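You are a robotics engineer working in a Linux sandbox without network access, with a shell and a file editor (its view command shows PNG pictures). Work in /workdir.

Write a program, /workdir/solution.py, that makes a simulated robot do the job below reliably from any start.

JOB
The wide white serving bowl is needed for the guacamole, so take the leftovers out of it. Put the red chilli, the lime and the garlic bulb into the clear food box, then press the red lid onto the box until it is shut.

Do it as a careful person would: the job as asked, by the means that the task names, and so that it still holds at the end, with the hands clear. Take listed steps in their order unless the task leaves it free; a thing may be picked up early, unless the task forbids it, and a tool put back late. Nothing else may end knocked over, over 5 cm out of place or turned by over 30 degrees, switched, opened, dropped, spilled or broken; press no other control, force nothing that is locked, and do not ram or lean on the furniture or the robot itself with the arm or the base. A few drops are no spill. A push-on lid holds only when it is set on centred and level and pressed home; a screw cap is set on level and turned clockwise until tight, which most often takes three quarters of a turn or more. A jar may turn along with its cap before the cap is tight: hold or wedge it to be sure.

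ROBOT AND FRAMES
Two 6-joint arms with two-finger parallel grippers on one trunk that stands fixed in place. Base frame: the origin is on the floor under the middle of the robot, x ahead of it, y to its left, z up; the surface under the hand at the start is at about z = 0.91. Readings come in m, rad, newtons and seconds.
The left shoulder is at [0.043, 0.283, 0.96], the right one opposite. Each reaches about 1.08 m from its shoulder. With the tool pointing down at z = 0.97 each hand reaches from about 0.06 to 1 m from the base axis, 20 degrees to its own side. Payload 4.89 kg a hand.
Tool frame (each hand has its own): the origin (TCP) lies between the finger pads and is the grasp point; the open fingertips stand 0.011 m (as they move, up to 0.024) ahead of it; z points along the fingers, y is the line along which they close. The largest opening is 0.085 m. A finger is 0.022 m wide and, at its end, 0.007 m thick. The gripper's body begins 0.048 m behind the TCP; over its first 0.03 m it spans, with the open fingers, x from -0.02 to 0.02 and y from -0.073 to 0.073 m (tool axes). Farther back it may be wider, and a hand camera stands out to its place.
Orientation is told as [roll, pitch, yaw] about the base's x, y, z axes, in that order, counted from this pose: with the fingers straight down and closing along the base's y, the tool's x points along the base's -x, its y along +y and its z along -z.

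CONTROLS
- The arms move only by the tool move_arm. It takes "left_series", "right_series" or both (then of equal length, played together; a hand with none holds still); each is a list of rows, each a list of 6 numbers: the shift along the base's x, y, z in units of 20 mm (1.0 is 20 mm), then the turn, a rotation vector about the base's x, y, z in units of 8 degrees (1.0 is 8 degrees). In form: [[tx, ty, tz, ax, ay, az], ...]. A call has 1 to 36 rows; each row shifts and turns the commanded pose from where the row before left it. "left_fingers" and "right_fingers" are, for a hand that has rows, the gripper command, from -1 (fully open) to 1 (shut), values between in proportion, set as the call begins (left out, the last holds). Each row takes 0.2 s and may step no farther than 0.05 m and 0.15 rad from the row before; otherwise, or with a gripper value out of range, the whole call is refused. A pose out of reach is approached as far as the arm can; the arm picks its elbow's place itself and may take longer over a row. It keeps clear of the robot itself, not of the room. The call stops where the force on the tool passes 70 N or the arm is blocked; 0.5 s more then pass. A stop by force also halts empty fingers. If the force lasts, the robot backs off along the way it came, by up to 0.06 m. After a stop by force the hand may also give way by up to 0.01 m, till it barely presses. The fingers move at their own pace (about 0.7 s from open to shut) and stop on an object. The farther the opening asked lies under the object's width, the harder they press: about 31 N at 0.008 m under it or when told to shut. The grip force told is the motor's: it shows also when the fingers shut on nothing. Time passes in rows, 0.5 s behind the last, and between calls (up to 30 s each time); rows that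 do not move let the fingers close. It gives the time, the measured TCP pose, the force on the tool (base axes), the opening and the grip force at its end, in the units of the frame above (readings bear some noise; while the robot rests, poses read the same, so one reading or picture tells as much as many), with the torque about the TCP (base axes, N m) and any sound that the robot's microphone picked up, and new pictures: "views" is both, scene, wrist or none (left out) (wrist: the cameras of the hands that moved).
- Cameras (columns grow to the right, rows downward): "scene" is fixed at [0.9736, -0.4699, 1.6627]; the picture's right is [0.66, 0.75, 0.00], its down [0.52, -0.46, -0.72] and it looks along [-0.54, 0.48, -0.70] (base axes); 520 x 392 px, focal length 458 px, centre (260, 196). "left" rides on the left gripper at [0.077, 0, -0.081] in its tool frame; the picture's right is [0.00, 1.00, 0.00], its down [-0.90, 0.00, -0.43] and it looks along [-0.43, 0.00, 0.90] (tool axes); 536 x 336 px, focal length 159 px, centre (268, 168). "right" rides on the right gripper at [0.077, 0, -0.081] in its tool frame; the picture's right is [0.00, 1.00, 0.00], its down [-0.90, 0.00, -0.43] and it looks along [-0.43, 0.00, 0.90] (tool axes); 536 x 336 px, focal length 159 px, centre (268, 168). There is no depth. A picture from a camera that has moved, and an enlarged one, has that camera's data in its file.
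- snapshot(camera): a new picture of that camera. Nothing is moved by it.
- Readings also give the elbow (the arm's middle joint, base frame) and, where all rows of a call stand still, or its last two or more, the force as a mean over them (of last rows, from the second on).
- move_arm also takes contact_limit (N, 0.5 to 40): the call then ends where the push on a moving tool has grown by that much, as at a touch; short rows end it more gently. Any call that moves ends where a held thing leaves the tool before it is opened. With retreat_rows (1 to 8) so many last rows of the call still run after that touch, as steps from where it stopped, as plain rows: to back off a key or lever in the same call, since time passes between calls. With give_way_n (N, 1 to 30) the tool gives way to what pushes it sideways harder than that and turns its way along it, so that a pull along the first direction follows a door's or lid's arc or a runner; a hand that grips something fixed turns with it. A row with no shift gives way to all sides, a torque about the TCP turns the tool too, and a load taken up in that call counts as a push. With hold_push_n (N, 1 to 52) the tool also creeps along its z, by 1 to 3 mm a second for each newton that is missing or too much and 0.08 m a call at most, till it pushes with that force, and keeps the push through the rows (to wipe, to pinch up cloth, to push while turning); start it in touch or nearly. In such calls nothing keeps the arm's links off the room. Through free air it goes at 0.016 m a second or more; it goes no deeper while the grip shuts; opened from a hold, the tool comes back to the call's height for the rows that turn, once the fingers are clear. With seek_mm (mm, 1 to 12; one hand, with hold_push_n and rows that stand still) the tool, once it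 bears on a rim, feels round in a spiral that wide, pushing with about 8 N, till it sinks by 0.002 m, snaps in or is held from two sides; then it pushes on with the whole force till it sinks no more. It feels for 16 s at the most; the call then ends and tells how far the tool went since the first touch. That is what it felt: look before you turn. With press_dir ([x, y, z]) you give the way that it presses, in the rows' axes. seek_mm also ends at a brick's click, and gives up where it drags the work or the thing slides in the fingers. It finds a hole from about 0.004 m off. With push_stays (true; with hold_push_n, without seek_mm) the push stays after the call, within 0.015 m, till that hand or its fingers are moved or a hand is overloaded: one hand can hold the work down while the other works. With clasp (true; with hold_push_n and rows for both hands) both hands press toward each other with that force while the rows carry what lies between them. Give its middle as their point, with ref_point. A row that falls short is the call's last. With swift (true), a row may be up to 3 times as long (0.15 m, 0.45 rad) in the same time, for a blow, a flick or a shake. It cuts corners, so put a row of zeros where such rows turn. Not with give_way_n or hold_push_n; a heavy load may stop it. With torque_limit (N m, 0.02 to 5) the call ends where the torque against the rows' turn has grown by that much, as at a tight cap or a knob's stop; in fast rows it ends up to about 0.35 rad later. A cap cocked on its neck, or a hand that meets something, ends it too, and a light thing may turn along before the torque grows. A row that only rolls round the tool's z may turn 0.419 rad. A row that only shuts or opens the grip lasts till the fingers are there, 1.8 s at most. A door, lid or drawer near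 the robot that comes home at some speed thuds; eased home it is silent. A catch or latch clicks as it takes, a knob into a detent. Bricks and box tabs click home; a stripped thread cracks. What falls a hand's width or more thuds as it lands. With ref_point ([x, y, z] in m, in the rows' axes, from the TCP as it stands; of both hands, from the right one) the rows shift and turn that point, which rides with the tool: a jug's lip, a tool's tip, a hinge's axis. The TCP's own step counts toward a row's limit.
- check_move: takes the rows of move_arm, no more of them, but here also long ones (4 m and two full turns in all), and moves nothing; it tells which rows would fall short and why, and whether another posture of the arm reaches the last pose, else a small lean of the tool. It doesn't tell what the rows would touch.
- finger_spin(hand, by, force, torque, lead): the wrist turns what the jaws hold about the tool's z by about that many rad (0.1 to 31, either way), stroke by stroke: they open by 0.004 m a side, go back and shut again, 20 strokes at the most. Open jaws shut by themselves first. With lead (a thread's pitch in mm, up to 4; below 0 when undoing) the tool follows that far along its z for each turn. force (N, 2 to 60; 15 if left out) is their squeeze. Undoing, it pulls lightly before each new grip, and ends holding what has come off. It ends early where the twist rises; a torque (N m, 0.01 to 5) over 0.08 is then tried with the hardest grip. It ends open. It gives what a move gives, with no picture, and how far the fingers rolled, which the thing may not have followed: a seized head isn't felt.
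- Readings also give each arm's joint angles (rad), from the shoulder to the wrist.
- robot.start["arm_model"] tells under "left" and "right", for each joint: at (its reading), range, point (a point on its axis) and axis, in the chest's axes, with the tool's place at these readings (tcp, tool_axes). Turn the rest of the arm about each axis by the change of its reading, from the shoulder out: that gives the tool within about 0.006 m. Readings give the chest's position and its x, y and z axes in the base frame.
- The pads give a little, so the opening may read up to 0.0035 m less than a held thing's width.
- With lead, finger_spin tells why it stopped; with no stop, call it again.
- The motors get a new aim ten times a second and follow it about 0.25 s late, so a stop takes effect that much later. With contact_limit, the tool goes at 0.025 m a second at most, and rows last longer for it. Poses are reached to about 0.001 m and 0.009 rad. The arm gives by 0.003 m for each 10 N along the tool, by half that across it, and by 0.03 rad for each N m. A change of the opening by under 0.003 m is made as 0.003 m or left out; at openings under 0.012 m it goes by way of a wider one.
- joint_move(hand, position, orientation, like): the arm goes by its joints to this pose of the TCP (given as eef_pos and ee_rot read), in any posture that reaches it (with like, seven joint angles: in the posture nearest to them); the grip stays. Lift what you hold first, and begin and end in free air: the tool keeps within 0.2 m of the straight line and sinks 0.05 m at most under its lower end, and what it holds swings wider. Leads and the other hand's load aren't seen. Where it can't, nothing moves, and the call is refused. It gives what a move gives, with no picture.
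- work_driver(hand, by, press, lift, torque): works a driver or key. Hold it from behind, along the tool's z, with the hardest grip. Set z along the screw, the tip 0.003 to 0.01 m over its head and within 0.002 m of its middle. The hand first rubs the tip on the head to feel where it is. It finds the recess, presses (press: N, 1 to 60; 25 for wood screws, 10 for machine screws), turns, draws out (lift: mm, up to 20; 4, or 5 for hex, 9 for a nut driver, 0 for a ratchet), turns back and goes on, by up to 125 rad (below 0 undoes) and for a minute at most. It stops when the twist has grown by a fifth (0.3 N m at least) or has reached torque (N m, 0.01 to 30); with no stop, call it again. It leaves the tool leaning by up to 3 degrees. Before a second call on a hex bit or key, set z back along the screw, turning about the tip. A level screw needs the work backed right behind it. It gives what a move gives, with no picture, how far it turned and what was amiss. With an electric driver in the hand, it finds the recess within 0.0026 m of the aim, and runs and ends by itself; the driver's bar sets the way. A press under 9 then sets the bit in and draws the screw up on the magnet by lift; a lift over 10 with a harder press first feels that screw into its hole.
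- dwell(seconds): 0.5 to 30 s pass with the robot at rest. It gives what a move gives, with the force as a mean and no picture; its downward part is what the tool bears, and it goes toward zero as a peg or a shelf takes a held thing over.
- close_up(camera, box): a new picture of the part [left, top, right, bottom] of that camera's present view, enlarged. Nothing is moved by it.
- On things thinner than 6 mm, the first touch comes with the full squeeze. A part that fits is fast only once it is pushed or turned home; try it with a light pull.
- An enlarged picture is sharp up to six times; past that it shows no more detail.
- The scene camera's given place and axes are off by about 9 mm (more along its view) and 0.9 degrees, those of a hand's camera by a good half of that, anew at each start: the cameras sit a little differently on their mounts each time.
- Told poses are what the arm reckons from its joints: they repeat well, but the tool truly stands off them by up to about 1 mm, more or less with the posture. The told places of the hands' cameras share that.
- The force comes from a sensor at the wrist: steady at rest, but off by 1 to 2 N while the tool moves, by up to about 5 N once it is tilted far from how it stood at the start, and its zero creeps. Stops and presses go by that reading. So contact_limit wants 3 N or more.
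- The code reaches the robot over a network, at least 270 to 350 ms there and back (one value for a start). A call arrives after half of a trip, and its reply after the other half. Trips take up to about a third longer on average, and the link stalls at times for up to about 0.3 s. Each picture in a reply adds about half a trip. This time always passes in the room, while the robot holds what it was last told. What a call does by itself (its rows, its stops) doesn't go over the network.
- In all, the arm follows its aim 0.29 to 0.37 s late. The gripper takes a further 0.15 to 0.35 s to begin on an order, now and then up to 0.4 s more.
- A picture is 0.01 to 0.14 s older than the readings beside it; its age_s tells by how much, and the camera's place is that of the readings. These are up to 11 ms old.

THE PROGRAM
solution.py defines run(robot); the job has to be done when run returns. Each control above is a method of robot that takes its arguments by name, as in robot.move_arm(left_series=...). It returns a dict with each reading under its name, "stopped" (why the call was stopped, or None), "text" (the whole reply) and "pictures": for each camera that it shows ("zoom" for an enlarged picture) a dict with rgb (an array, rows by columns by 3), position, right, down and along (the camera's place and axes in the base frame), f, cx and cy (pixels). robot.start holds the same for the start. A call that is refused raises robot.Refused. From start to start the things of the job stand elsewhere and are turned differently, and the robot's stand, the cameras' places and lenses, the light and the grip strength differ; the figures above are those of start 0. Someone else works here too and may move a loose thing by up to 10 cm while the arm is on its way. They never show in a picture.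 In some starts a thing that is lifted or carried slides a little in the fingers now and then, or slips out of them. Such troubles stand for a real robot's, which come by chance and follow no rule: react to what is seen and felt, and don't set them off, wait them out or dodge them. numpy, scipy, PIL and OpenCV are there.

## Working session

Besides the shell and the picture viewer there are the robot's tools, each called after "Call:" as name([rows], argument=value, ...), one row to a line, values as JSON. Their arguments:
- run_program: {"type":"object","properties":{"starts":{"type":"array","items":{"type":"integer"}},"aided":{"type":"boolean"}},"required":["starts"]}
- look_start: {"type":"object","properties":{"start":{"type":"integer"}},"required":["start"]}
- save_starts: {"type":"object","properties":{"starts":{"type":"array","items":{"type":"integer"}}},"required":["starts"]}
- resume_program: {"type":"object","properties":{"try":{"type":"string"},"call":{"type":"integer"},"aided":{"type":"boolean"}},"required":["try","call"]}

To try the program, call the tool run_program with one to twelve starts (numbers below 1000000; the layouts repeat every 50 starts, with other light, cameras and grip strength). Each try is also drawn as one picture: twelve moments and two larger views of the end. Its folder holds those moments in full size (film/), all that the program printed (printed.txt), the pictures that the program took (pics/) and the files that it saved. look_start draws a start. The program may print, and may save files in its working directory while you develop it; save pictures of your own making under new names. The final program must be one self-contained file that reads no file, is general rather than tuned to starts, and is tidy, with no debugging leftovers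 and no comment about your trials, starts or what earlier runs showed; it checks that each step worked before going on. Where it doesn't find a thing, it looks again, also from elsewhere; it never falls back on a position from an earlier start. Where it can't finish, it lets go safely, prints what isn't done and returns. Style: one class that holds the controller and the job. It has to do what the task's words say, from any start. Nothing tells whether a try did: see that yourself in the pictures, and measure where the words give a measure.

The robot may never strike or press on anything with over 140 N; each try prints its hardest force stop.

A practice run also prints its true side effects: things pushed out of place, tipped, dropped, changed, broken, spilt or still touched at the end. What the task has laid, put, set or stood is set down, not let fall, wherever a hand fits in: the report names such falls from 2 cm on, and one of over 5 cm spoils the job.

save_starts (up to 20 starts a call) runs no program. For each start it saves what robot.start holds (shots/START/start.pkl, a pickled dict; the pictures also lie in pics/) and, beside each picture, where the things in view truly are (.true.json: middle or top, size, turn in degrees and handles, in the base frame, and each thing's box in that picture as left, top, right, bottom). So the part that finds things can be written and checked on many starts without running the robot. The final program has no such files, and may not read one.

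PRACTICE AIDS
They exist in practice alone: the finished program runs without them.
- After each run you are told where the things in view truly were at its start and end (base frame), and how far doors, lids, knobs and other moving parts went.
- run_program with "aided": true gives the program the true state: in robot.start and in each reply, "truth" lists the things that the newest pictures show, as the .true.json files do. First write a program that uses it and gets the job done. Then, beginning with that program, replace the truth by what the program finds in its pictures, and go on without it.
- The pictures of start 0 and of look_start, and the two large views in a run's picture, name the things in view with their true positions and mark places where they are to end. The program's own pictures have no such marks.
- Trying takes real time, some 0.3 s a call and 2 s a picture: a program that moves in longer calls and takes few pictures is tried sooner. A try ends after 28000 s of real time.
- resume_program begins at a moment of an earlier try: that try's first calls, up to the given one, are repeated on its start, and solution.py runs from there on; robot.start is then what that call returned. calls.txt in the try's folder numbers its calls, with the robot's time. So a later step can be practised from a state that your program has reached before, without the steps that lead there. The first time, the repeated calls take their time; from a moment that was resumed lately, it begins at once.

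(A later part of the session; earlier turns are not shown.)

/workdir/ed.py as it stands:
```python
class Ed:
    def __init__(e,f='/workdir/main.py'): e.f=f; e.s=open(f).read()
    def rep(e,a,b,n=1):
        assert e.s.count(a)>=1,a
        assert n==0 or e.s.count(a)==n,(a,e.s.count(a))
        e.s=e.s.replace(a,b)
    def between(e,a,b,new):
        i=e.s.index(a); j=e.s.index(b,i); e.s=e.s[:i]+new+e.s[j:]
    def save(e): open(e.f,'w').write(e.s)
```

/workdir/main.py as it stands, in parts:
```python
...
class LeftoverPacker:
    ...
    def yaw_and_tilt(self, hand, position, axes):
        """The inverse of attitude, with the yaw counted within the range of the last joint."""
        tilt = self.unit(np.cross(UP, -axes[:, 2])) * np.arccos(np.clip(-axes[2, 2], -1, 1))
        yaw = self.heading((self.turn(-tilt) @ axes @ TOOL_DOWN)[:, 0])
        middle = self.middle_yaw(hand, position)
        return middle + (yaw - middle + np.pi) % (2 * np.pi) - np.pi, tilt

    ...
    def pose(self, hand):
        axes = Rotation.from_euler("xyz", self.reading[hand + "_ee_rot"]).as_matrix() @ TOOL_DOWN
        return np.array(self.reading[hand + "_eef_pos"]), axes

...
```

```bash
cd /workdir && for m in black yapf autopep8 ruff pyflakes pylint flake8; do python3 -c "import $m" 2>/dev/null && echo have $m; done; awk '{n=length($0); if(n>120)a++; if(n>130)b++; if(n>140)c++} END{print a,b,c}' main.py; awk 'length($0)>130 {print NR": "$0}' main.py
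```

```text
99 55 27
50:                    (0.014, 0.0043, 0.0081), (0.028, 0.0015, 0.0078), (0.036, -0.0015, 0.0085), (0.048, -0.001, 0.002), (0.06, -0.001, 0.0015)])
67: SQUEEZES = {"chilli": ((0.003, -0.0065, -0.0095), 5), "lime": ((0.002, -0.007, -0.011), 7), "garlic bulb": ((0.006, -0.002, -0.006, -0.01), 10)}
187:         return (np.interp(self.outward("bowl", point) + across, *INSIDES["bowl"].T) + np.sqrt(np.maximum(radius ** 2 - across ** 2, 0))).max()
228:                 free = ((height[..., None] - profile[:-1, 1]) * along[:, 0] - (outward[..., None] - profile[:-1, 0]) * along[:, 1]).min(-1)
268:                 poses.append((start + part * (position - start), self.attitude(yaw0 + part * (yaw1 - yaw0), tilt0 + part * (tilt1 - tilt0))))
277:             series = {hand + "_series": [[*((b[0] - a[0]) / ROW_SHIFT).tolist(), *(self.turn_between(a[1], b[1]) / ROW_TURN).tolist()]
317:         if np.linalg.norm((position - self.aim[hand][0])[:2]) > 0.03 or np.linalg.norm(self.turn_between(axes, self.aim[hand][1])) > 0.3:
321:                 goals.append((raised, turned) if upright else self.leaning_pose(hand, raised, self.yaw_and_tilt(hand, place, turned)[0]))
331:             self.move(hand, self.leaning_pose(hand, raised, self.yaw_and_tilt(hand, position, axes)[0]), self.parking(hand), step=0.045)
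392:         camera = Record(origin=position + axes @ CAMERA_ON_TOOL, axes=axes @ self.camera_axes[hand], f=whole["f"], centre=size / 2)
455:                 points = grid[0, 0] + np.pad(self.match_patches(textures[a], textures[b], reach) * spacing, ((0, 0), (0, 0), (0, 1)))
460:                 gaps = [self.on_plane(seen[a], at_a, COUNTER) - self.on_plane(seen[b], at_b, COUNTER) for a, at_a, b, at_b in links]
500:             np.add.at(kernel, tuple(np.round((points @ axes.T)[:, :2].T / spacing).astype(int) + half), (normals @ axes.T)[:, :2] / len(points))
549:             gaps = [((edge.pixels - self.project(edge.view, edge.model @ axes.T + position)) * edge.normal).sum(-1) * edge.scale for edge in edges]
556:         facing = np.vstack([edge.facing for edge in edges])[abs(result.fun[:-len(free)]) < (0.002 if name == "bowl" else 0.001), :2]
567:         hiding = cv2.dilate(((bright < tone.bright - 1.5) & (mask == 0)).astype(np.uint8), self.disc(9), borderType=cv2.BORDER_CONSTANT, borderValue=1)
582:                 return self.outward("lid", view.origin + rays * (((lid.position - view.origin) @ normal + 0.009) / (rays @ normal))[:, None], lid)
585:                 result = least_squares(misfit, [*flat.mean(0), *tilt, yaw], loss="soft_l1", f_scale=0.002, x_scale=[0.01] * 3 + [0.2] * 3, max_nfev=40)
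625:         return found.share > 0.7 and found.count > 40 and self.apart((found.position, found.axes), (known.position, known.axes)) < 0.004
652:         places = [(0.55, 0.0), (0.55, 0.27), (0.55, -0.27), (0.75, 0.2), (0.75, -0.2), (0.42, 0.15), (0.42, -0.15), (0.6, 0.48), (0.6, -0.48)]
693:         red, yellow, bright = (layer - level for layer, level in zip(self.colours(view.rgb, 1.0), (tone.red, tone.yellow, tone.bright)))
726:             share, total = (cv2.filter2D(image, -1, zone / zone.sum(), borderType=cv2.BORDER_CONSTANT) for image in (usable, layer * usable))
735:             contours = cv2.findContours(cv2.morphologyEx(mask.astype(np.uint8), cv2.MORPH_OPEN, self.disc(25)), cv2.RETR_EXTERNAL, cv2.CHAIN_APPROX_NONE)[0]
749:             return Record(centre=values[:3], axis=self.unit(start.axis + values[3] * side + values[4] * UP), bow=start.bow + values[5] * side)
771:         food = placed(least_squares(misfit, np.append(start.centre, [0, 0, 0]), x_scale=[0.01, 0.01, 0.01, 0.3, 0.3, 1], max_nfev=40).x)
791:             starts = [Record(centre=flat.mean(0) + 0.008 * way, axis=way, bow=bow * np.cross(UP, way)) for way in (axis, -axis) for bow in bows]
895:                 score, opening = 0.1 * spare - 0.08 * abs(along - 0.024) - 0.3 * abs(aside) - awkward, min(width + spare, MAX_OPENING)
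899:                         best = Record(score=score + min(room, GRASP_ROOM), position=position, axes=axes, opening=opening, width=width, room=room)
937:         grasps = {name: self.plan_grasp(name, hand) for name, food in self.foods.items() if name != wanted and self.vessel_at(food.centre) == "bowl"}
938:         name = max(grasps, key=lambda name: min(grasps[name].room, GRASP_ROOM) - 0.25 * (np.linalg.norm(self.foods[name].centre - point) - RADIUS[name]))
944:             room = min(self.room_at(name, position, spin @ grasp.axes, grasp.width, grasp.width + RELEASE_GAP), self.food_clearance(place, name) - RADIUS[name])
995:         heights = np.where(self.outward("bowl", grid) < 0.008, BOWL_RIM, np.interp(self.outward("box", grid) + margin, *INSIDES["box"].T))
1002:             cells = np.round((places[:, None, :2] + points[:, :2] - grid[0, 0, :2]) / 0.001).astype(int).clip(0, min(heights.shape) - 1)
1016:         """How well places in the box suit a food: the chilli belongs with its back to a side, the lime at the chilli's thick end."""
1043:             costs = fall + 2 * np.maximum(fall - 0.012, 0) + 1.5 * perch + 0.008 * np.linalg.norm(tilt) - self.worth(name, food, places - box.position)
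1045:             costs += 0.0005 * abs(self.yaw_and_tilt(held.hand, box.position, axes)[0] - self.yaw_and_tilt(held.hand, *self.aim[held.hand])[0])
1060:         seen = self.spot(held.name, self.close_up(held.hand, expected.centre, HALF_LENGTH[held.name] + 0.02), expected.centre, 0.03, expected)
1069:             self.look_down(hand, self.things["box"].position, BOX_RIM + 0.19, self.yaw_and_tilt(hand, release.position, release.axes)[0])
1092:         """The push that brings a food against the box's wall in this direction, with the fingertips as low as there is room for."""
1110:             cost = heights[k] + 3 * max(0, above) + 0.01 * np.linalg.norm(tilt) + 0.2 * slack - 0.012 * food.bow @ way + 0.008 * narrow
1112:             if cost < best.cost and above < 0.6 * RADIUS[name] and all(self.reaches(hand, place, axes) for place in (over, start, end)):
1117:         """Pushes the chilli to a side of the box, its back to the wall if it can, or the lime to an end; tells whether it pushed."""
1138:         far = {hand: max(np.linalg.norm((point - self.base[hand])[:2]) for point in (self.foods[name].centre, self.things["box"].position)) for hand in SIDE}
1150:             crowded = sum(self.vessel_at(self.foods[other].centre) == "bowl" for other in self.foods) > 1 and self.vessel_at(grasp.position) == "bowl"
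1166:             if np.linalg.norm(self.things["box"].position - box.position) > 0.004 or np.linalg.norm(self.foods[name].centre - centre) < 0.003:
1197:         for hand, side, flip, lean, end in product(SIDE, (-1, 1), (0, np.pi), np.radians([0, -8, 8, -16, 16, -24, 24]), (0, np.pi)):
1228:         if not self.measure("lid", self.view(hand, self.snapshot(hand))) or np.linalg.norm(self.things["lid"].position - lid.position) > 0.015:
1266:         for part in np.linspace(0, 1, 2 + int(max(np.linalg.norm(lid.position - start.position) / 0.025, abs(yaws[1] - yaws[0]) / 0.1))):
1272:             goals += [self.reachable(hand, *self.tool_for(grip, Record(position=np.append(at.position[:2], height), axes=at.axes))) for at in stations]
1285:         """Lays the held lid on the box, aligned by a picture that shows both; without one it puts the lid back and seeks the box."""
1311:         """Pushes a lid that hangs askew from its low side, so that its high side drops over the rim too; tells whether it pushed."""
1324:             touching = edge - np.cross(UP, way) * (tips @ np.cross(UP, way)).mean() - way * (tips @ way).max() - UP * tips[:, 2].min()
1326:             cost = 20 * np.linalg.norm(tilt) + abs(self.yaw_and_tilt(hand, start, axes)[0] - self.yaw_and_tilt(hand, *self.aim[hand])[0])
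1341:         """Presses on the middle of the lid with shut fingers; tells whether it snapped home and stays there with the hand away."""
1389:                 self.play({hand: self.path(hand, [(np.array([x, side * y, COUNTER + height]), self.attitude(side * yaw))], 0.045) for hand, side in SIDE.items()})
```

```bash
cd /workdir && cp main.py main_073.py && python3 - <<'EOF'
from ed import Ed
import re
e = Ed()
e.s = e.s.replace("np.linalg.norm(", "norm(")
e.rep("import numpy as np\n", "import numpy as np\nfrom numpy.linalg import norm\n")
e.rep("abs(self.yaw_and_tilt(held.hand, box.position, axes)[0] - self.yaw_and_tilt(held.hand, *self.aim[held.hand])[0])", "self.yaw_change(held.hand, box.position, axes)")
e.rep("abs(self.yaw_and_tilt(hand, start, axes)[0] - self.yaw_and_tilt(hand, *self.aim[hand])[0])", "self.yaw_change(hand, start, axes)", 2)
# yaw_and_tilt(...)[0] -> yaw_of(...)
out, s, key = "", e.s, "self.yaw_and_tilt("
while key in s:
    i = s.index(key); j = i + len(key); depth = 1
    while depth:
        depth += {"(": 1, ")": -1}.get(s[j], 0); j += 1
    if s[j:j + 3] == "[0]":
        out += s[:i] + "self.yaw_of(" + s[i + len(key):j]; s = s[j + 3:]
    else:
        out += s[:j]; s = s[j:]
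e.s = out + s
e.rep('''    def middle_yaw(self, hand, position):
''', '''    def yaw_of(self, hand, position, axes):
        return self.yaw_and_tilt(hand, position, axes)[0]

    def yaw_change(self, hand, position, axes):
        """How far the hand has to turn from where it is to this pose."""
        return abs(self.yaw_of(hand, position, axes) - self.yaw_of(hand, *self.aim[hand]))

    def middle_yaw(self, hand, position):
''')
e.save()
EOF
awk 'length($0)>120 {print NR": "$0}' main.py | sed -E 's/: +/: /'
```

```text
37: "lid": Record(outline=(0.0848, 0.0488, 0.030), z=COUNTER, levels=[(0, 0), (0, 0.013), (0.001, 0.0155), (0.003, 0.017)]),
51: (0.014, 0.0043, 0.0081), (0.028, 0.0015, 0.0078), (0.036, -0.0015, 0.0085), (0.048, -0.001, 0.002), (0.06, -0.001, 0.0015)])
68: SQUEEZES = {"chilli": ((0.003, -0.0065, -0.0095), 5), "lime": ((0.002, -0.007, -0.011), 7), "garlic bulb": ((0.006, -0.002, -0.006, -0.01), 10)}
72: # Poses (x, y to the hand's own side, height over the counter, yaw) from which the cameras are calibrated, and spare ones.
88: self.camera_axes = {hand: self.pose(hand)[1].T @ self.view(hand, robot.start["pictures"][hand]).axes for hand in SIDE}
184: return Record(position=np.append(pose.position[:2], SHAPES[name].z), axes=self.turn(self.heading(pose.axes[:, 0]) * UP))
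195: return (np.interp(self.outward("bowl", point) + across, *INSIDES["bowl"].T) + np.sqrt(np.maximum(radius ** 2 - across ** 2, 0))).max()
236: free = ((height[..., None] - profile[:-1, 1]) * along[:, 0] - (outward[..., None] - profile[:-1, 0]) * along[:, 1]).min(-1)
276: poses.append((start + part * (position - start), self.attitude(yaw0 + part * (yaw1 - yaw0), tilt0 + part * (tilt1 - tilt0))))
285: series = {hand + "_series": [[*((b[0] - a[0]) / ROW_SHIFT).tolist(), *(self.turn_between(a[1], b[1]) / ROW_TURN).tolist()]
295: """Keeps the commanded pose from drifting off the measured one; tells whether the hand came to the path's end."""
302: """Moves through the goals; with `touch` it ends at a contact of that force. It goes on if a load has only shifted."""
329: goals.append((raised, turned) if upright else self.leaning_pose(hand, raised, self.yaw_of(hand, place, turned)))
339: self.move(hand, self.leaning_pose(hand, raised, self.yaw_of(hand, position, axes)), self.parking(hand), step=0.045)
360: return Record(camera=camera, rgb=picture["rgb"], f=picture["f"], centre=np.array([picture["cx"], picture["cy"]]),
400: camera = Record(origin=position + axes @ CAMERA_ON_TOOL, axes=axes @ self.camera_axes[hand], f=whole["f"], centre=size / 2)
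415: yaws = [np.clip(now, middle - 2.3, middle + 2.3) if yaw is None else yaw, *(middle + np.linspace(-2.3, 2.3, 11))]
455: red, yellow, bright = self.colours(np.vstack([self.sample(view.rgb, self.project(view, grid)) for view in views]), 1.5)
457: self.tone[hand] = Record(red=np.median(red[beige]), yellow=np.median(yellow[beige]), bright=np.median(bright[beige]))
463: points = grid[0, 0] + np.pad(self.match_patches(textures[a], textures[b], reach) * spacing, ((0, 0), (0, 0), (0, 1)))
468: gaps = [self.on_plane(seen[a], at_a, COUNTER) - self.on_plane(seen[b], at_b, COUNTER) for a, at_a, b, at_b in links]
484: image, usable = (rgb[..., 1] - rgb[..., 0]) / (rgb.sum(-1) + 15) * 0.8, rgb.max(-1) > 0.3 * np.exp(tone.bright)
495: grid = self.grid(np.array(area) + half * spacing * np.array([-1, 1, -1, 1]), spacing, height + shape.levels[-1][1] / 2)
508: np.add.at(kernel, tuple(np.round((points @ axes.T)[:, :2].T / spacing).astype(int) + half), (normals @ axes.T)[:, :2] / len(points))
542: return Record(view=view, model=model[found], pixels=(pixels + offset[:, None] * normal)[found], normal=normal[found],
557: gaps = [((edge.pixels - self.project(edge.view, edge.model @ axes.T + position)) * edge.normal).sum(-1) * edge.scale for edge in edges]
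564: facing = np.vstack([edge.facing for edge in edges])[abs(result.fun[:-len(free)]) < (0.002 if name == "bowl" else 0.001), :2]
575: hiding = cv2.dilate(((bright < tone.bright - 1.5) & (mask == 0)).astype(np.uint8), self.disc(9), borderType=cv2.BORDER_CONSTANT, borderValue=1)
576: for contour in sorted(cv2.findContours(mask, cv2.RETR_EXTERNAL, cv2.CHAIN_APPROX_NONE)[0], key=cv2.contourArea)[-1:]:
585: return Record(position=values[:3], axes=self.turn(values[5] * UP) @ self.turn(np.append(values[3:5], 0)))
590: return self.outward("lid", view.origin + rays * (((lid.position - view.origin) @ normal + 0.009) / (rays @ normal))[:, None], lid)
593: result = least_squares(misfit, [*flat.mean(0), *tilt, yaw], loss="soft_l1", f_scale=0.002, x_scale=[0.01] * 3 + [0.2] * 3, max_nfev=40)
630: """Whether the edges in a view lie where the thing is believed to be, even if they are too few to measure it by."""
633: return found.share > 0.7 and found.count > 40 and self.apart((found.position, found.axes), (known.position, known.axes)) < 0.004
636: """Judges a last look at a place. What is missed there twice, and found there in between, is only hard to see."""
655: self.foods[key] = self.carried(self.within(food, old.position, old.axes), found.position, found.axes)
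660: places = [(0.55, 0.0), (0.55, 0.27), (0.55, -0.27), (0.75, 0.2), (0.75, -0.2), (0.42, 0.15), (0.42, -0.15), (0.6, 0.48), (0.6, -0.48)]
689: aimed = Record(camera=view.camera, origin=view.origin, axes=np.column_stack([right, np.cross(along, right), along]),
701: red, yellow, bright = (layer - level for layer, level in zip(self.colours(view.rgb, 1.0), (tone.red, tone.yellow, tone.bright)))
719: return [contour[:, 0] for contour in contours if 0.0004 < cv2.contourArea(contour) * FOOD_PIXEL ** 2 < 0.0045], hiding
734: share, total = (cv2.filter2D(image, -1, zone / zone.sum(), borderType=cv2.BORDER_CONSTANT) for image in (usable, layer * usable))
743: contours = cv2.findContours(cv2.morphologyEx(mask.astype(np.uint8), cv2.MORPH_OPEN, self.disc(25)), cv2.RETR_EXTERNAL, cv2.CHAIN_APPROX_NONE)[0]
757: return Record(centre=values[:3], axis=self.unit(start.axis + values[3] * side + values[4] * UP), bow=start.bow + values[5] * side)
771: prior = [food.centre[2] - self.resting_height(name, food.centre), 0.025 * food.axis[2], 1e-4 * values[3]]
777: return np.append(np.sign(distances) * 0.0015 * np.sqrt(np.log1p((distances / 0.0015) ** 2)), 1.2 * np.array(prior))
779: food = placed(least_squares(misfit, np.append(start.centre, [0, 0, 0]), x_scale=[0.01, 0.01, 0.01, 0.3, 0.3, 1], max_nfev=40).x)
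799: starts = [Record(centre=flat.mean(0) + 0.008 * way, axis=way, bow=bow * np.cross(UP, way)) for way in (axis, -axis) for bow in bows]
801: found.append(self.fit_food(name, view.origin, self.rays(view, pixels + 0.5), free, start, expected is not None))
814: seen = {name: self.spot(name, view, middle, 0.085) for name in FOODS if self.held is None or name != self.held.name}
824: """Looks for a food in the vessels, beginning with `first`, then on the counter, then all over again from other sides.
835: self.look_down("left", self.things[vessel].position, BOWL_RIM + 0.13, yaw - np.copysign(turn, yaw - middle))
879: points = np.vstack([self.hand_points(width), *(self.hand_points(opening) - back * UP for back in (0, 0.012, 0.024))])
902: position = self.point_on(name, food, along) + axes @ (aside, 0, GRASP_DEPTH[name] - self.tip_ahead(width))
903: score, opening = 0.1 * spare - 0.08 * abs(along - 0.024) - 0.3 * abs(aside) - awkward, min(width + spare, MAX_OPENING)
907: best = Record(score=score + min(room, GRASP_ROOM), position=position, axes=axes, opening=opening, width=width, room=room)
913: """Closes the fingers in steps until they press hard enough; tells whether something of this width is between them."""
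934: self.held = Record(name=name, hand=hand, pose=self.within(food, *self.pose(hand)), taken_at=self.aim[hand])
945: grasps = {name: self.plan_grasp(name, hand) for name, food in self.foods.items() if name != wanted and self.vessel_at(food.centre) == "bowl"}
946: name = max(grasps, key=lambda name: min(grasps[name].room, GRASP_ROOM) - 0.25 * (norm(self.foods[name].centre - point) - RADIUS[name]))
952: room = min(self.room_at(name, position, spin @ grasp.axes, grasp.width, grasp.width + RELEASE_GAP), self.food_clearance(place, name) - RADIUS[name])
1000: """A function that tells how low a rigid set of points can come over places in the box, keeping a margin sideways."""
1003: heights = np.where(self.outward("bowl", grid) < 0.008, BOWL_RIM, np.interp(self.outward("box", grid) + margin, *INSIDES["box"].T))
1010: cells = np.round((places[:, None, :2] + points[:, :2] - grid[0, 0, :2]) / 0.001).astype(int).clip(0, min(heights.shape) - 1)
1024: """How well places in the box suit a food: the chilli belongs with its back to a side, the lime at the chilli's thick end."""
1034: """Where and how to set the held food down: lowest in the box, flat on its floor, and leaving room for what follows."""
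1040: local = self.grid((-0.004, 0.005, -0.016, 0.017) if thin else (-0.044, 0.045, -0.012, 0.013), 0.002, 0).reshape(-1, 3)
1051: costs = fall + 2 * np.maximum(fall - 0.012, 0) + 1.5 * perch + 0.008 * norm(tilt) - self.worth(name, food, places - box.position)
1068: seen = self.spot(held.name, self.close_up(held.hand, expected.centre, HALF_LENGTH[held.name] + 0.02), expected.centre, 0.03, expected)
1077: self.look_down(hand, self.things["box"].position, BOX_RIM + 0.19, self.yaw_of(hand, release.position, release.axes))
1100: """The push that brings a food against the box's wall in this direction, with the fingertips as low as there is room for."""
1118: cost = heights[k] + 3 * max(0, above) + 0.01 * norm(tilt) + 0.2 * slack - 0.012 * food.bow @ way + 0.008 * narrow
1120: if cost < best.cost and above < 0.6 * RADIUS[name] and all(self.reaches(hand, place, axes) for place in (over, start, end)):
1125: """Pushes the chilli to a side of the box, its back to the wall if it can, or the lime to an end; tells whether it pushed."""
1146: far = {hand: max(norm((point - self.base[hand])[:2]) for point in (self.foods[name].centre, self.things["box"].position)) for hand in SIDE}
1158: crowded = sum(self.vessel_at(self.foods[other].centre) == "bowl" for other in self.foods) > 1 and self.vessel_at(grasp.position) == "bowl"
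1174: if norm(self.things["box"].position - box.position) > 0.004 or norm(self.foods[name].centre - centre) < 0.003:
1195: if abs(lid.position[2] + corners @ lid.axes[2] - LID_SHUT).max() < 0.005 and self.vessel_at(lid.position) != "bowl":
1202: """The hand and the grip on a long side of the lid's rim that let it be taken up and laid on the box most upright."""
1205: for hand, side, flip, lean, end in product(SIDE, (-1, 1), (0, np.pi), np.radians([0, -8, 8, -16, 16, -24, 24]), (0, np.pi)):
1210: if not all(self.reaches(hand, position + lift * UP, axes) for position, axes in poses for lift in (0, 0.025)):
1215: cost += 40 * max(0, 0.006 - self.clearance(self.hand_points(LID_OPENING) @ poses[0][1].T + poses[0][0], None).min())
1236: if not self.measure("lid", self.view(hand, self.snapshot(hand))) or norm(self.things["lid"].position - lid.position) > 0.015:
1258: """The pose on the counter, near this one and with its heading, in which the lid is clear of the box and the bowl."""
1274: for part in np.linspace(0, 1, 2 + int(max(norm(lid.position - start.position) / 0.025, abs(yaws[1] - yaws[0]) / 0.1))):
1277: box_gap, bowl_gap = (self.outward(name, pose.position + rim @ pose.axes.T).min() for name in ("box", "bowl"))
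1278: needed = BOWL_RIM + 0.015 if bowl_gap < 0.008 else BOX_RIM + 0.015 if box_gap < 0.025 or bowl_gap < 0.06 else 0
1280: goals += [self.reachable(hand, *self.tool_for(grip, Record(position=np.append(at.position[:2], height), axes=at.axes))) for at in stations]
1293: """Lays the held lid on the box, aligned by a picture that shows both; without one it puts the lid back and seeks the box."""
1319: """Pushes a lid that hangs askew from its low side, so that its high side drops over the rim too; tells whether it pushed."""
1332: touching = edge - np.cross(UP, way) * (tips @ np.cross(UP, way)).mean() - way * (tips @ way).max() - UP * tips[:, 2].min()
1349: """Presses on the middle of the lid with shut fingers; tells whether it snapped home and stays there with the hand away."""
1366: """Lays the lid on the box, eases it over the rim and presses it; takes it up again if it slips away or will not snap."""
1393: """Calibrates the hand cameras on the counter's pattern and gets a first fix on the box, the bowl and the lid."""
1397: self.play({hand: self.path(hand, [(np.array([x, side * y, COUNTER + height]), self.attitude(side * yaw))], 0.045) for hand, side in SIDE.items()})
```

```bash
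cd /workdir && wc -l main.py && awk 'length($0)>120' main.py | wc -l && sed -n 1,330p main.py
```

```text
1425 main.py
94
"""Moves a chilli, a lime and a garlic bulb from a bowl into a clear box and presses its lid on.

Lengths are in metres and angles in radians; places are in the robot's base frame.
"""
from itertools import combinations, product
from types import SimpleNamespace as Record

import cv2
import numpy as np
from numpy.linalg import norm
from scipy.ndimage import binary_fill_holes
from scipy.optimize import least_squares
from scipy.spatial.transform import Rotation

UP = np.array([0.0, 0.0, 1.0])
COUNTER = 0.91
WORK_AREA = (0.30, 1.00, -0.62, 0.58)
MOVED_AT_MOST = 0.12

# The robot.
SIDE = {"left": 1, "right": -1}
TOOL_DOWN = np.diag([-1.0, 1.0, -1.0])
ROW_SHIFT, ROW_TURN, MAX_ROWS = 0.02, np.radians(8), 36
ARM_SPAN, WRIST_ASIDE, WRIST_LINK, TOOL_LENGTH = 0.803, 0.134, 0.1, 0.242
MAX_OPENING = 0.085
TIP_AHEAD = ([0, 0.017, 0.034, 0.051, 0.068, 0.085], [0.0246, 0.0249, 0.0237, 0.0212, 0.0176, 0.0119])
FINGER_THICKNESS = ([0, 0.003, 0.007, 0.03, 0.046, 0.062], [0.0075, 0.0075, 0.013, 0.018, 0.031, 0.037])
CAMERA_ON_TOOL = np.array([0.077, 0.0, -0.081])
CLEAR_SIGHT = CAMERA_ON_TOOL - (0.02, 0, 0)
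FINGER_HALF_WIDTH = 0.011

# Things with a rounded rectangle for an outline: its half length, half width and corner radius,
# the height of the thing's origin, and the (inset, height) of the edges that form its silhouette.
SHAPES = {
    "box": Record(outline=(0.081, 0.045, 0.025), z=COUNTER + 0.058, levels=[(0, 0)]),
    "bowl": Record(outline=(0.1255, 0.1255, 0.1255), z=COUNTER + 0.0995, levels=[(0, 0)]),
    "lid": Record(outline=(0.0848, 0.0488, 0.030), z=COUNTER, levels=[(0, 0), (0, 0.013), (0.001, 0.0155), (0.003, 0.017)]),
}
# The inside of each vessel from floor to rim, as (distance outward from its outline, height).
INSIDES = {
    "box": np.array([(-0.045, 0.004), (-0.013, 0.004), (-0.0058, 0.061)]) + (0, COUNTER),
    "bowl": np.array([(-0.1255, 0.0077), (-0.0755, 0.0077), (-0.0665, 0.0125), (-0.0575, 0.019), (-0.0475, 0.029),
                      (-0.0275, 0.053), (-0.0175, 0.068), (-0.0045, 0.1)]) + (0, COUNTER),
}
BOX_FLOOR, BOX_RIM, BOWL_RIM = INSIDES["box"][0, 1], INSIDES["box"][-1, 1], INSIDES["bowl"][-1, 1]
LID_PANEL, LID_GRIP, LID_RIM_WIDTH, LID_OPENING, LID_FORCE = 0.013, 0.0432, 0.012, 0.024, 38
LID_SHUT = BOX_RIM - 0.010

# Each food is a chain of balls: (place along its axis, bow to the side, radius). The chilli's stem is at the high end.
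CHILLI = np.array([(-0.06, -0.008, 0.0012), (-0.042, -0.001, 0.0033), (-0.026, 0.0032, 0.0048), (-0.008, 0.006, 0.0065),
                   (0.014, 0.0043, 0.0081), (0.028, 0.0015, 0.0078), (0.036, -0.0015, 0.0085), (0.048, -0.001, 0.002), (0.06, -0.001, 0.0015)])
FOODS = {
    "chilli": np.column_stack([np.interp(np.linspace(-0.06, 0.06, 31), CHILLI[:, 0], column) for column in CHILLI.T]),
    "lime": np.array([(-0.008, 0, 0.0208), (-0.004, 0, 0.0232), (0, 0, 0.024), (0.004, 0, 0.0232), (0.008, 0, 0.0208)]),
    "garlic bulb": np.array([(0, 0, 0.026)]),
}
RADIUS = {name: chain[:, 2].max() for name, chain in FOODS.items()}
HALF_LENGTH = {name: chain[-1, 0] + chain[-1, 2] for name, chain in FOODS.items()}
CHILLI_RED_END, CHILLI_FLATNESS = 0.034, 0.36
# How much more room the fingers leave round each food than its balls take.
BERTH = {"chilli": 0.003, "lime": 0.0, "garlic bulb": 0.003}
FOOD_PIXEL = 0.0007
APPROACH, GRASP_ROOM, RELEASE_GAP = 0.1, 0.005, 0.009
# How far the fingertips reach past a food's middle.
GRASP_DEPTH = {"chilli": 0.0065, "lime": 0.009, "garlic bulb": 0.014}
# The openings asked in turn, counted from a food's width, and the grip force that is enough to carry it.
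# Each lies clearly above or under the width, since the gripper does not hold a bare touch steadily.
SQUEEZES = {"chilli": ((0.003, -0.0065, -0.0095), 5), "lime": ((0.002, -0.007, -0.011), 7), "garlic bulb": ((0.006, -0.002, -0.006, -0.01), 10)}
# How far from the box's middle a food lies when it is against a side (chilli) or an end (lime).
TUCKED = {"chilli": 0.024, "lime": 0.037}

# Poses (x, y to the hand's own side, height over the counter, yaw) from which the cameras are calibrated, and spare ones.
LOOKOUTS = (((0.56, 0.24, 0.26, -1.4), (0.52, 0.20, 0.19, 0), (0.56, 0.24, 0.21, 1.4)),
            ((0.50, 0.34, 0.22, 0.7), (0.60, 0.30, 0.24, -0.7), (0.48, 0.24, 0.17, -1.6)))


class LeftoverPacker:
    """Controller, perception and job."""

    def __init__(self, robot):
        self.robot = robot
        self.reading = robot.start
        self.heard = ""
        self.aim = {hand: self.pose(hand) for hand in SIDE}
        chest = np.array(robot.start["chest position"])
        self.base = {hand: chest + robot.start["arm_model"][hand]["point"][0] for hand in SIDE}
        self.mount = {camera: np.zeros(6) for camera in SIDE}
        self.camera_axes = {hand: self.pose(hand)[1].T @ self.view(hand, robot.start["pictures"][hand]).axes for hand in SIDE}
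        self.tone = {}
        self.things = {}
        self.foods = {}
        self.held = None
        self.missed_at = np.zeros(3)
        self.undone = [*FOODS, "lid"]

    # ------------------------------------------------------------------ geometry

    @staticmethod
    def turn(vector):
        return Rotation.from_rotvec(vector).as_matrix()

    @staticmethod
    def turn_between(start, end):
        return Rotation.from_matrix(end @ start.T).as_rotvec()

    def apart(self, first, second):
        """The distance between two poses, with the turn counted at a lever of a hand's breadth."""
        return norm(first[0] - second[0]) + 0.08 * norm(self.turn_between(first[1], second[1]))

    @staticmethod
    def unit(vectors):
        return vectors / np.maximum(norm(vectors, axis=-1, keepdims=True), 1e-9)

    @staticmethod
    def heading(vector):
        return np.arctan2(vector[1], vector[0])

    def attitude(self, yaw, tilt=(0, 0, 0)):
        """Tool axes: fingers down, turned by yaw, then leaned by a level rotation vector."""
        return self.turn(np.array(tilt, float)) @ self.turn(yaw * UP) @ TOOL_DOWN

    def yaw_and_tilt(self, hand, position, axes):
        """The inverse of attitude, with the yaw counted within the range of the last joint."""
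        tilt = self.unit(np.cross(UP, -axes[:, 2])) * np.arccos(np.clip(-axes[2, 2], -1, 1))
        yaw = self.heading((self.turn(-tilt) @ axes @ TOOL_DOWN)[:, 0])
        middle = self.middle_yaw(hand, position)
        return middle + (yaw - middle + np.pi) % (2 * np.pi) - np.pi, tilt

    def yaw_of(self, hand, position, axes):
        return self.yaw_and_tilt(hand, position, axes)[0]

    def yaw_change(self, hand, position, axes):
        """How far the hand has to turn from where it is to this pose."""
        return abs(self.yaw_of(hand, position, axes) - self.yaw_of(hand, *self.aim[hand]))

    def middle_yaw(self, hand, position):
        """The direction in which the arm points when its wrist is over this place."""
        out = position - self.base[hand]
        return self.heading(out) + SIDE[hand] * np.arcsin(min(1, WRIST_ASIDE / np.hypot(out[0], out[1])))

    def reaches(self, hand, position, axes):
        wrist = position - TOOL_LENGTH * axes[:, 2]
        middle = self.middle_yaw(hand, wrist)
        aside = np.array([-np.sin(middle), np.cos(middle), 0])
        forearm_end = wrist + SIDE[hand] * WRIST_ASIDE * aside - WRIST_LINK * self.unit(np.cross(axes[:, 2], aside))
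        span = norm(forearm_end - self.base[hand])
        return 0.2 < span < ARM_SPAN and axes[:2, 0] @ [np.cos(middle), np.sin(middle)] < 0.85

    def leaning_pose(self, hand, point, yaw, offset=np.zeros(3)):
        """The most upright pose in reach that puts the tool point `offset` at `point`."""
        middle = self.middle_yaw(hand, point)
        for lean in np.radians(np.arange(0, 41, 4)):
            axes = self.attitude(yaw, lean * np.array([np.sin(middle), -np.cos(middle), 0]))
            if self.reaches(hand, point - axes @ offset, axes):
                break
        return point - axes @ offset, axes

    @staticmethod
    def outline(half_length, half_width, radius, spacing=0.003):
        """Points round a rounded rectangle and their outward normals."""
        points, normals = [], []
        core = np.array([half_length, half_width]) - radius
        corners = core * [(1, 1), (-1, 1), (-1, -1), (1, -1), (1, 1)]
        for k in range(4):
            count = round(radius * np.pi / 2 / spacing)
            for angle in (k + (np.arange(count) + 0.5) / count) * np.pi / 2:
                normals.append((np.cos(angle), np.sin(angle), 0))
                points.append((*corners[k], 0))
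            count = round(norm(corners[k + 1] - corners[k]) / spacing)
            for step in range(count):
                normals.append((-np.sin(k * np.pi / 2), np.cos(k * np.pi / 2), 0))
                points.append((*(corners[k] + (corners[k + 1] - corners[k]) * (step + 0.5) / count), 0))
        return np.array(points) + radius * np.array(normals), np.array(normals)

    def outward(self, name, points, thing=None):
        """How far points lie outside a thing's outline, seen from above."""
        half_length, half_width, radius = SHAPES[name].outline
        thing = thing or self.things[name]
        over = np.abs(((points - thing.position) @ thing.axes)[..., :2]) - (half_length - radius, half_width - radius)
        return norm(np.maximum(over, 0), axis=-1) + np.minimum(over.max(-1), 0) - radius

    def laid_flat(self, name, pose):
        """The pose of a thing that stands on the counter with the place and heading of this pose."""
        return Record(position=np.append(pose.position[:2], SHAPES[name].z), axes=self.turn(self.heading(pose.axes[:, 0]) * UP))

    def vessel_at(self, point):
        return next((name for name in INSIDES if name in self.things and self.outward(name, point) < -0.006), None)

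    def resting_height(self, name, point):
        """The height of a food's middle when it lies at this place."""
        radius, vessel = RADIUS[name], self.vessel_at(point)
        if vessel != "bowl":
            return radius + (BOX_FLOOR if vessel else COUNTER)
        across = np.linspace(-radius, radius, 21)
        return (np.interp(self.outward("bowl", point) + across, *INSIDES["bowl"].T) + np.sqrt(np.maximum(radius ** 2 - across ** 2, 0))).max()

    @staticmethod
    def balls(name, food):
        return food.centre + FOODS[name][:, :2] @ [food.axis, food.bow], FOODS[name][:, 2]

    @staticmethod
    def carried(food, position, axes):
        """A food's pose, given in a frame, in the base frame."""
        return Record(centre=position + axes @ food.centre, axis=axes @ food.axis, bow=axes @ food.bow)

    @staticmethod
    def within(food, position, axes):
        """The inverse of carried."""
        return Record(centre=(food.centre - position) @ axes, axis=food.axis @ axes, bow=food.bow @ axes)

    @staticmethod
    def tip_ahead(opening):
        return np.interp(opening, *TIP_AHEAD)

    def hand_points(self, opening):
        """Points on the surface of the fingers, their links, the gripper's body and the camera, in the tool frame."""
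        tip, points = self.tip_ahead(opening), []
        for side, x in product((-1, 1), (-1, 0, 1)):
            for back in np.arange(0, 0.063, 0.005):
                points.append((x * 0.009, side * (opening / 2 + np.interp(back, *FINGER_THICKNESS)), tip - back))
            for back, out, half in ((0, 0, 0.011), (0, 0.007, 0.011), (0.015, 0.007, 0.011), (0.03, 0.007, 0.011),
                                    (0.042, 0.012, 0.0195), (0.056, 0.012, 0.0195)):
                points.append((x * half, side * (opening / 2 + out), tip - back))
            points += [(x * 0.01, side * 0.069, -0.07), (x * 0.037, side * 0.025, -0.08)]
            points.append(CAMERA_ON_TOOL + (x * 0.024, side * 0.024, 0.012))
        return np.array(points)

    def clearance(self, points, vessel, ignore=None):
        """Distance of points from the counter, the vessels and the foods; the work is done inside `vessel`."""
        height = points[..., 2]
        gap = height - COUNTER
        for name, profile in INSIDES.items():
            outward = self.outward(name, points)
            if name == vessel:
                along = self.unit(np.diff(profile, axis=0))
                free = ((height[..., None] - profile[:-1, 1]) * along[:, 0] - (outward[..., None] - profile[:-1, 0]) * along[:, 1]).min(-1)
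            else:
                free = outward
            gap = np.minimum(gap, np.maximum(free, height - profile[-1, 1]))
        return np.minimum(gap, self.food_clearance(points, ignore))

    def food_clearance(self, points, ignore):
        """Distance of points from the foods, allowing for ends that stand higher than is seen from above."""
        gap = np.full(points.shape[:-1], np.inf)
        for name, food in self.foods.items():
            if name != ignore:
                centres, radii = self.balls(name, food)
                for centre, radius in zip(centres[::2], radii[::2]):
                    offset = abs(points - centre)
                    offset[..., 2] = np.maximum(offset[..., 2] - 0.25 * norm(centre - food.centre), 0)
                    gap = np.minimum(gap, norm(offset, axis=-1) - radius - BERTH[name])
        return gap

    # ------------------------------------------------------------------ motion

    def pose(self, hand):
        axes = Rotation.from_euler("xyz", self.reading[hand + "_ee_rot"]).as_matrix() @ TOOL_DOWN
        return np.array(self.reading[hand + "_eef_pos"]), axes

    def opening(self, hand):
        return self.reading[hand + "_width"]

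    def grip_force(self, hand):
        return self.reading[hand + "_finger_force"]

    def path(self, hand, goals, step):
        """Poses, one for each row, from the commanded pose through the goals."""
        poses = [self.aim[hand]]
        for position, axes in goals:
            start = poses[-1][0]
            yaw0, tilt0 = self.yaw_and_tilt(hand, *poses[-1])
            yaw1, tilt1 = self.yaw_and_tilt(hand, position, axes)
            angle = abs(yaw1 - yaw0) + norm(tilt1 - tilt0)
            count = int(max(norm(position - start) / step, angle / 0.14)) + 1
            for part in np.arange(1, count + 1) / count:
                poses.append((start + part * (position - start), self.attitude(yaw0 + part * (yaw1 - yaw0), tilt0 + part * (tilt1 - tilt0))))
        return poses

    def play(self, paths, **options):
        """Runs the hands along their paths together; tells whether they came to the end."""
        length = max(len(poses) for poses in paths.values())
        paths = {hand: poses + poses[-1:] * (length - len(poses)) for hand, poses in paths.items()}
        for first in range(0, length - 1, MAX_ROWS):
            parts = {hand: poses[first:first + MAX_ROWS + 1] for hand, poses in paths.items()}
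            series = {hand + "_series": [[*((b[0] - a[0]) / ROW_SHIFT).tolist(), *(self.turn_between(a[1], b[1]) / ROW_TURN).tolist()]
                                         for a, b in zip(poses, poses[1:])] for hand, poses in parts.items()}
            self.reading = self.robot.move_arm(**series, **options)
            self.heard += " ".join(line for line in self.reading["text"].splitlines() if line.startswith("heard"))
            arrived = [self.follow_aim(hand, poses[-1]) for hand, poses in parts.items()]
            if self.reading["stopped"] or not all(arrived):
                return False
        return True

    def follow_aim(self, hand, end):
        """Keeps the commanded pose from drifting off the measured one; tells whether the hand came to the path's end."""
        (position, axes), (goal, goal_axes) = self.pose(hand), end
        miss, twist = norm(goal - position), norm(self.turn_between(goal_axes, axes))
        self.aim[hand] = (goal if miss < 0.0012 else position, goal_axes if twist < 0.012 else axes)
        return miss < 0.005 and twist < 0.03

    def move(self, hand, *goals, step=0.04, opening=None, touch=None):
        """Moves through the goals; with `touch` it ends at a contact of that force. It goes on if a load has only shifted."""
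        options = {} if touch is None else {"contact_limit": touch}
        if opening is not None:
            options[hand + "_fingers"] = float(np.clip(1 - 2 * opening / MAX_OPENING, -1, 1))
        for _ in range(3):
            poses = self.path(hand, goals, step)
            if self.play({hand: poses}, **options):
                return True
            if "held thing" not in (self.reading["stopped"] or "") or not self.still_holding():
                break
            goals = poses[1 + np.argmin([self.apart(pose, self.aim[hand]) for pose in poses[:-1]]):]
        return False

    def shift(self, hand, offset, **options):
        return self.move(hand, (self.aim[hand][0] + offset, self.aim[hand][1]), **options)

    def set_fingers(self, hand, opening):
        self.move(hand, self.aim[hand], opening=opening)

    def travel(self, hand, position, axes, **options):
        """Goes to a pose by a way on which the hand and its load pass over everything."""
        self.make_room(hand, position)
        goals, height = [], BOWL_RIM + (0.045 if self.held is None else 0.07)
        if norm((position - self.aim[hand][0])[:2]) > 0.03 or norm(self.turn_between(axes, self.aim[hand][1])) > 0.3:
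            for place, turned in (self.aim[hand], (position, axes)):
                raised = np.append(place[:2], max(place[2], height))
                upright = self.reaches(hand, raised, turned)
                goals.append((raised, turned) if upright else self.leaning_pose(hand, raised, self.yaw_of(hand, place, turned)))
        return self.move(hand, *goals, (position, axes), **options)
```

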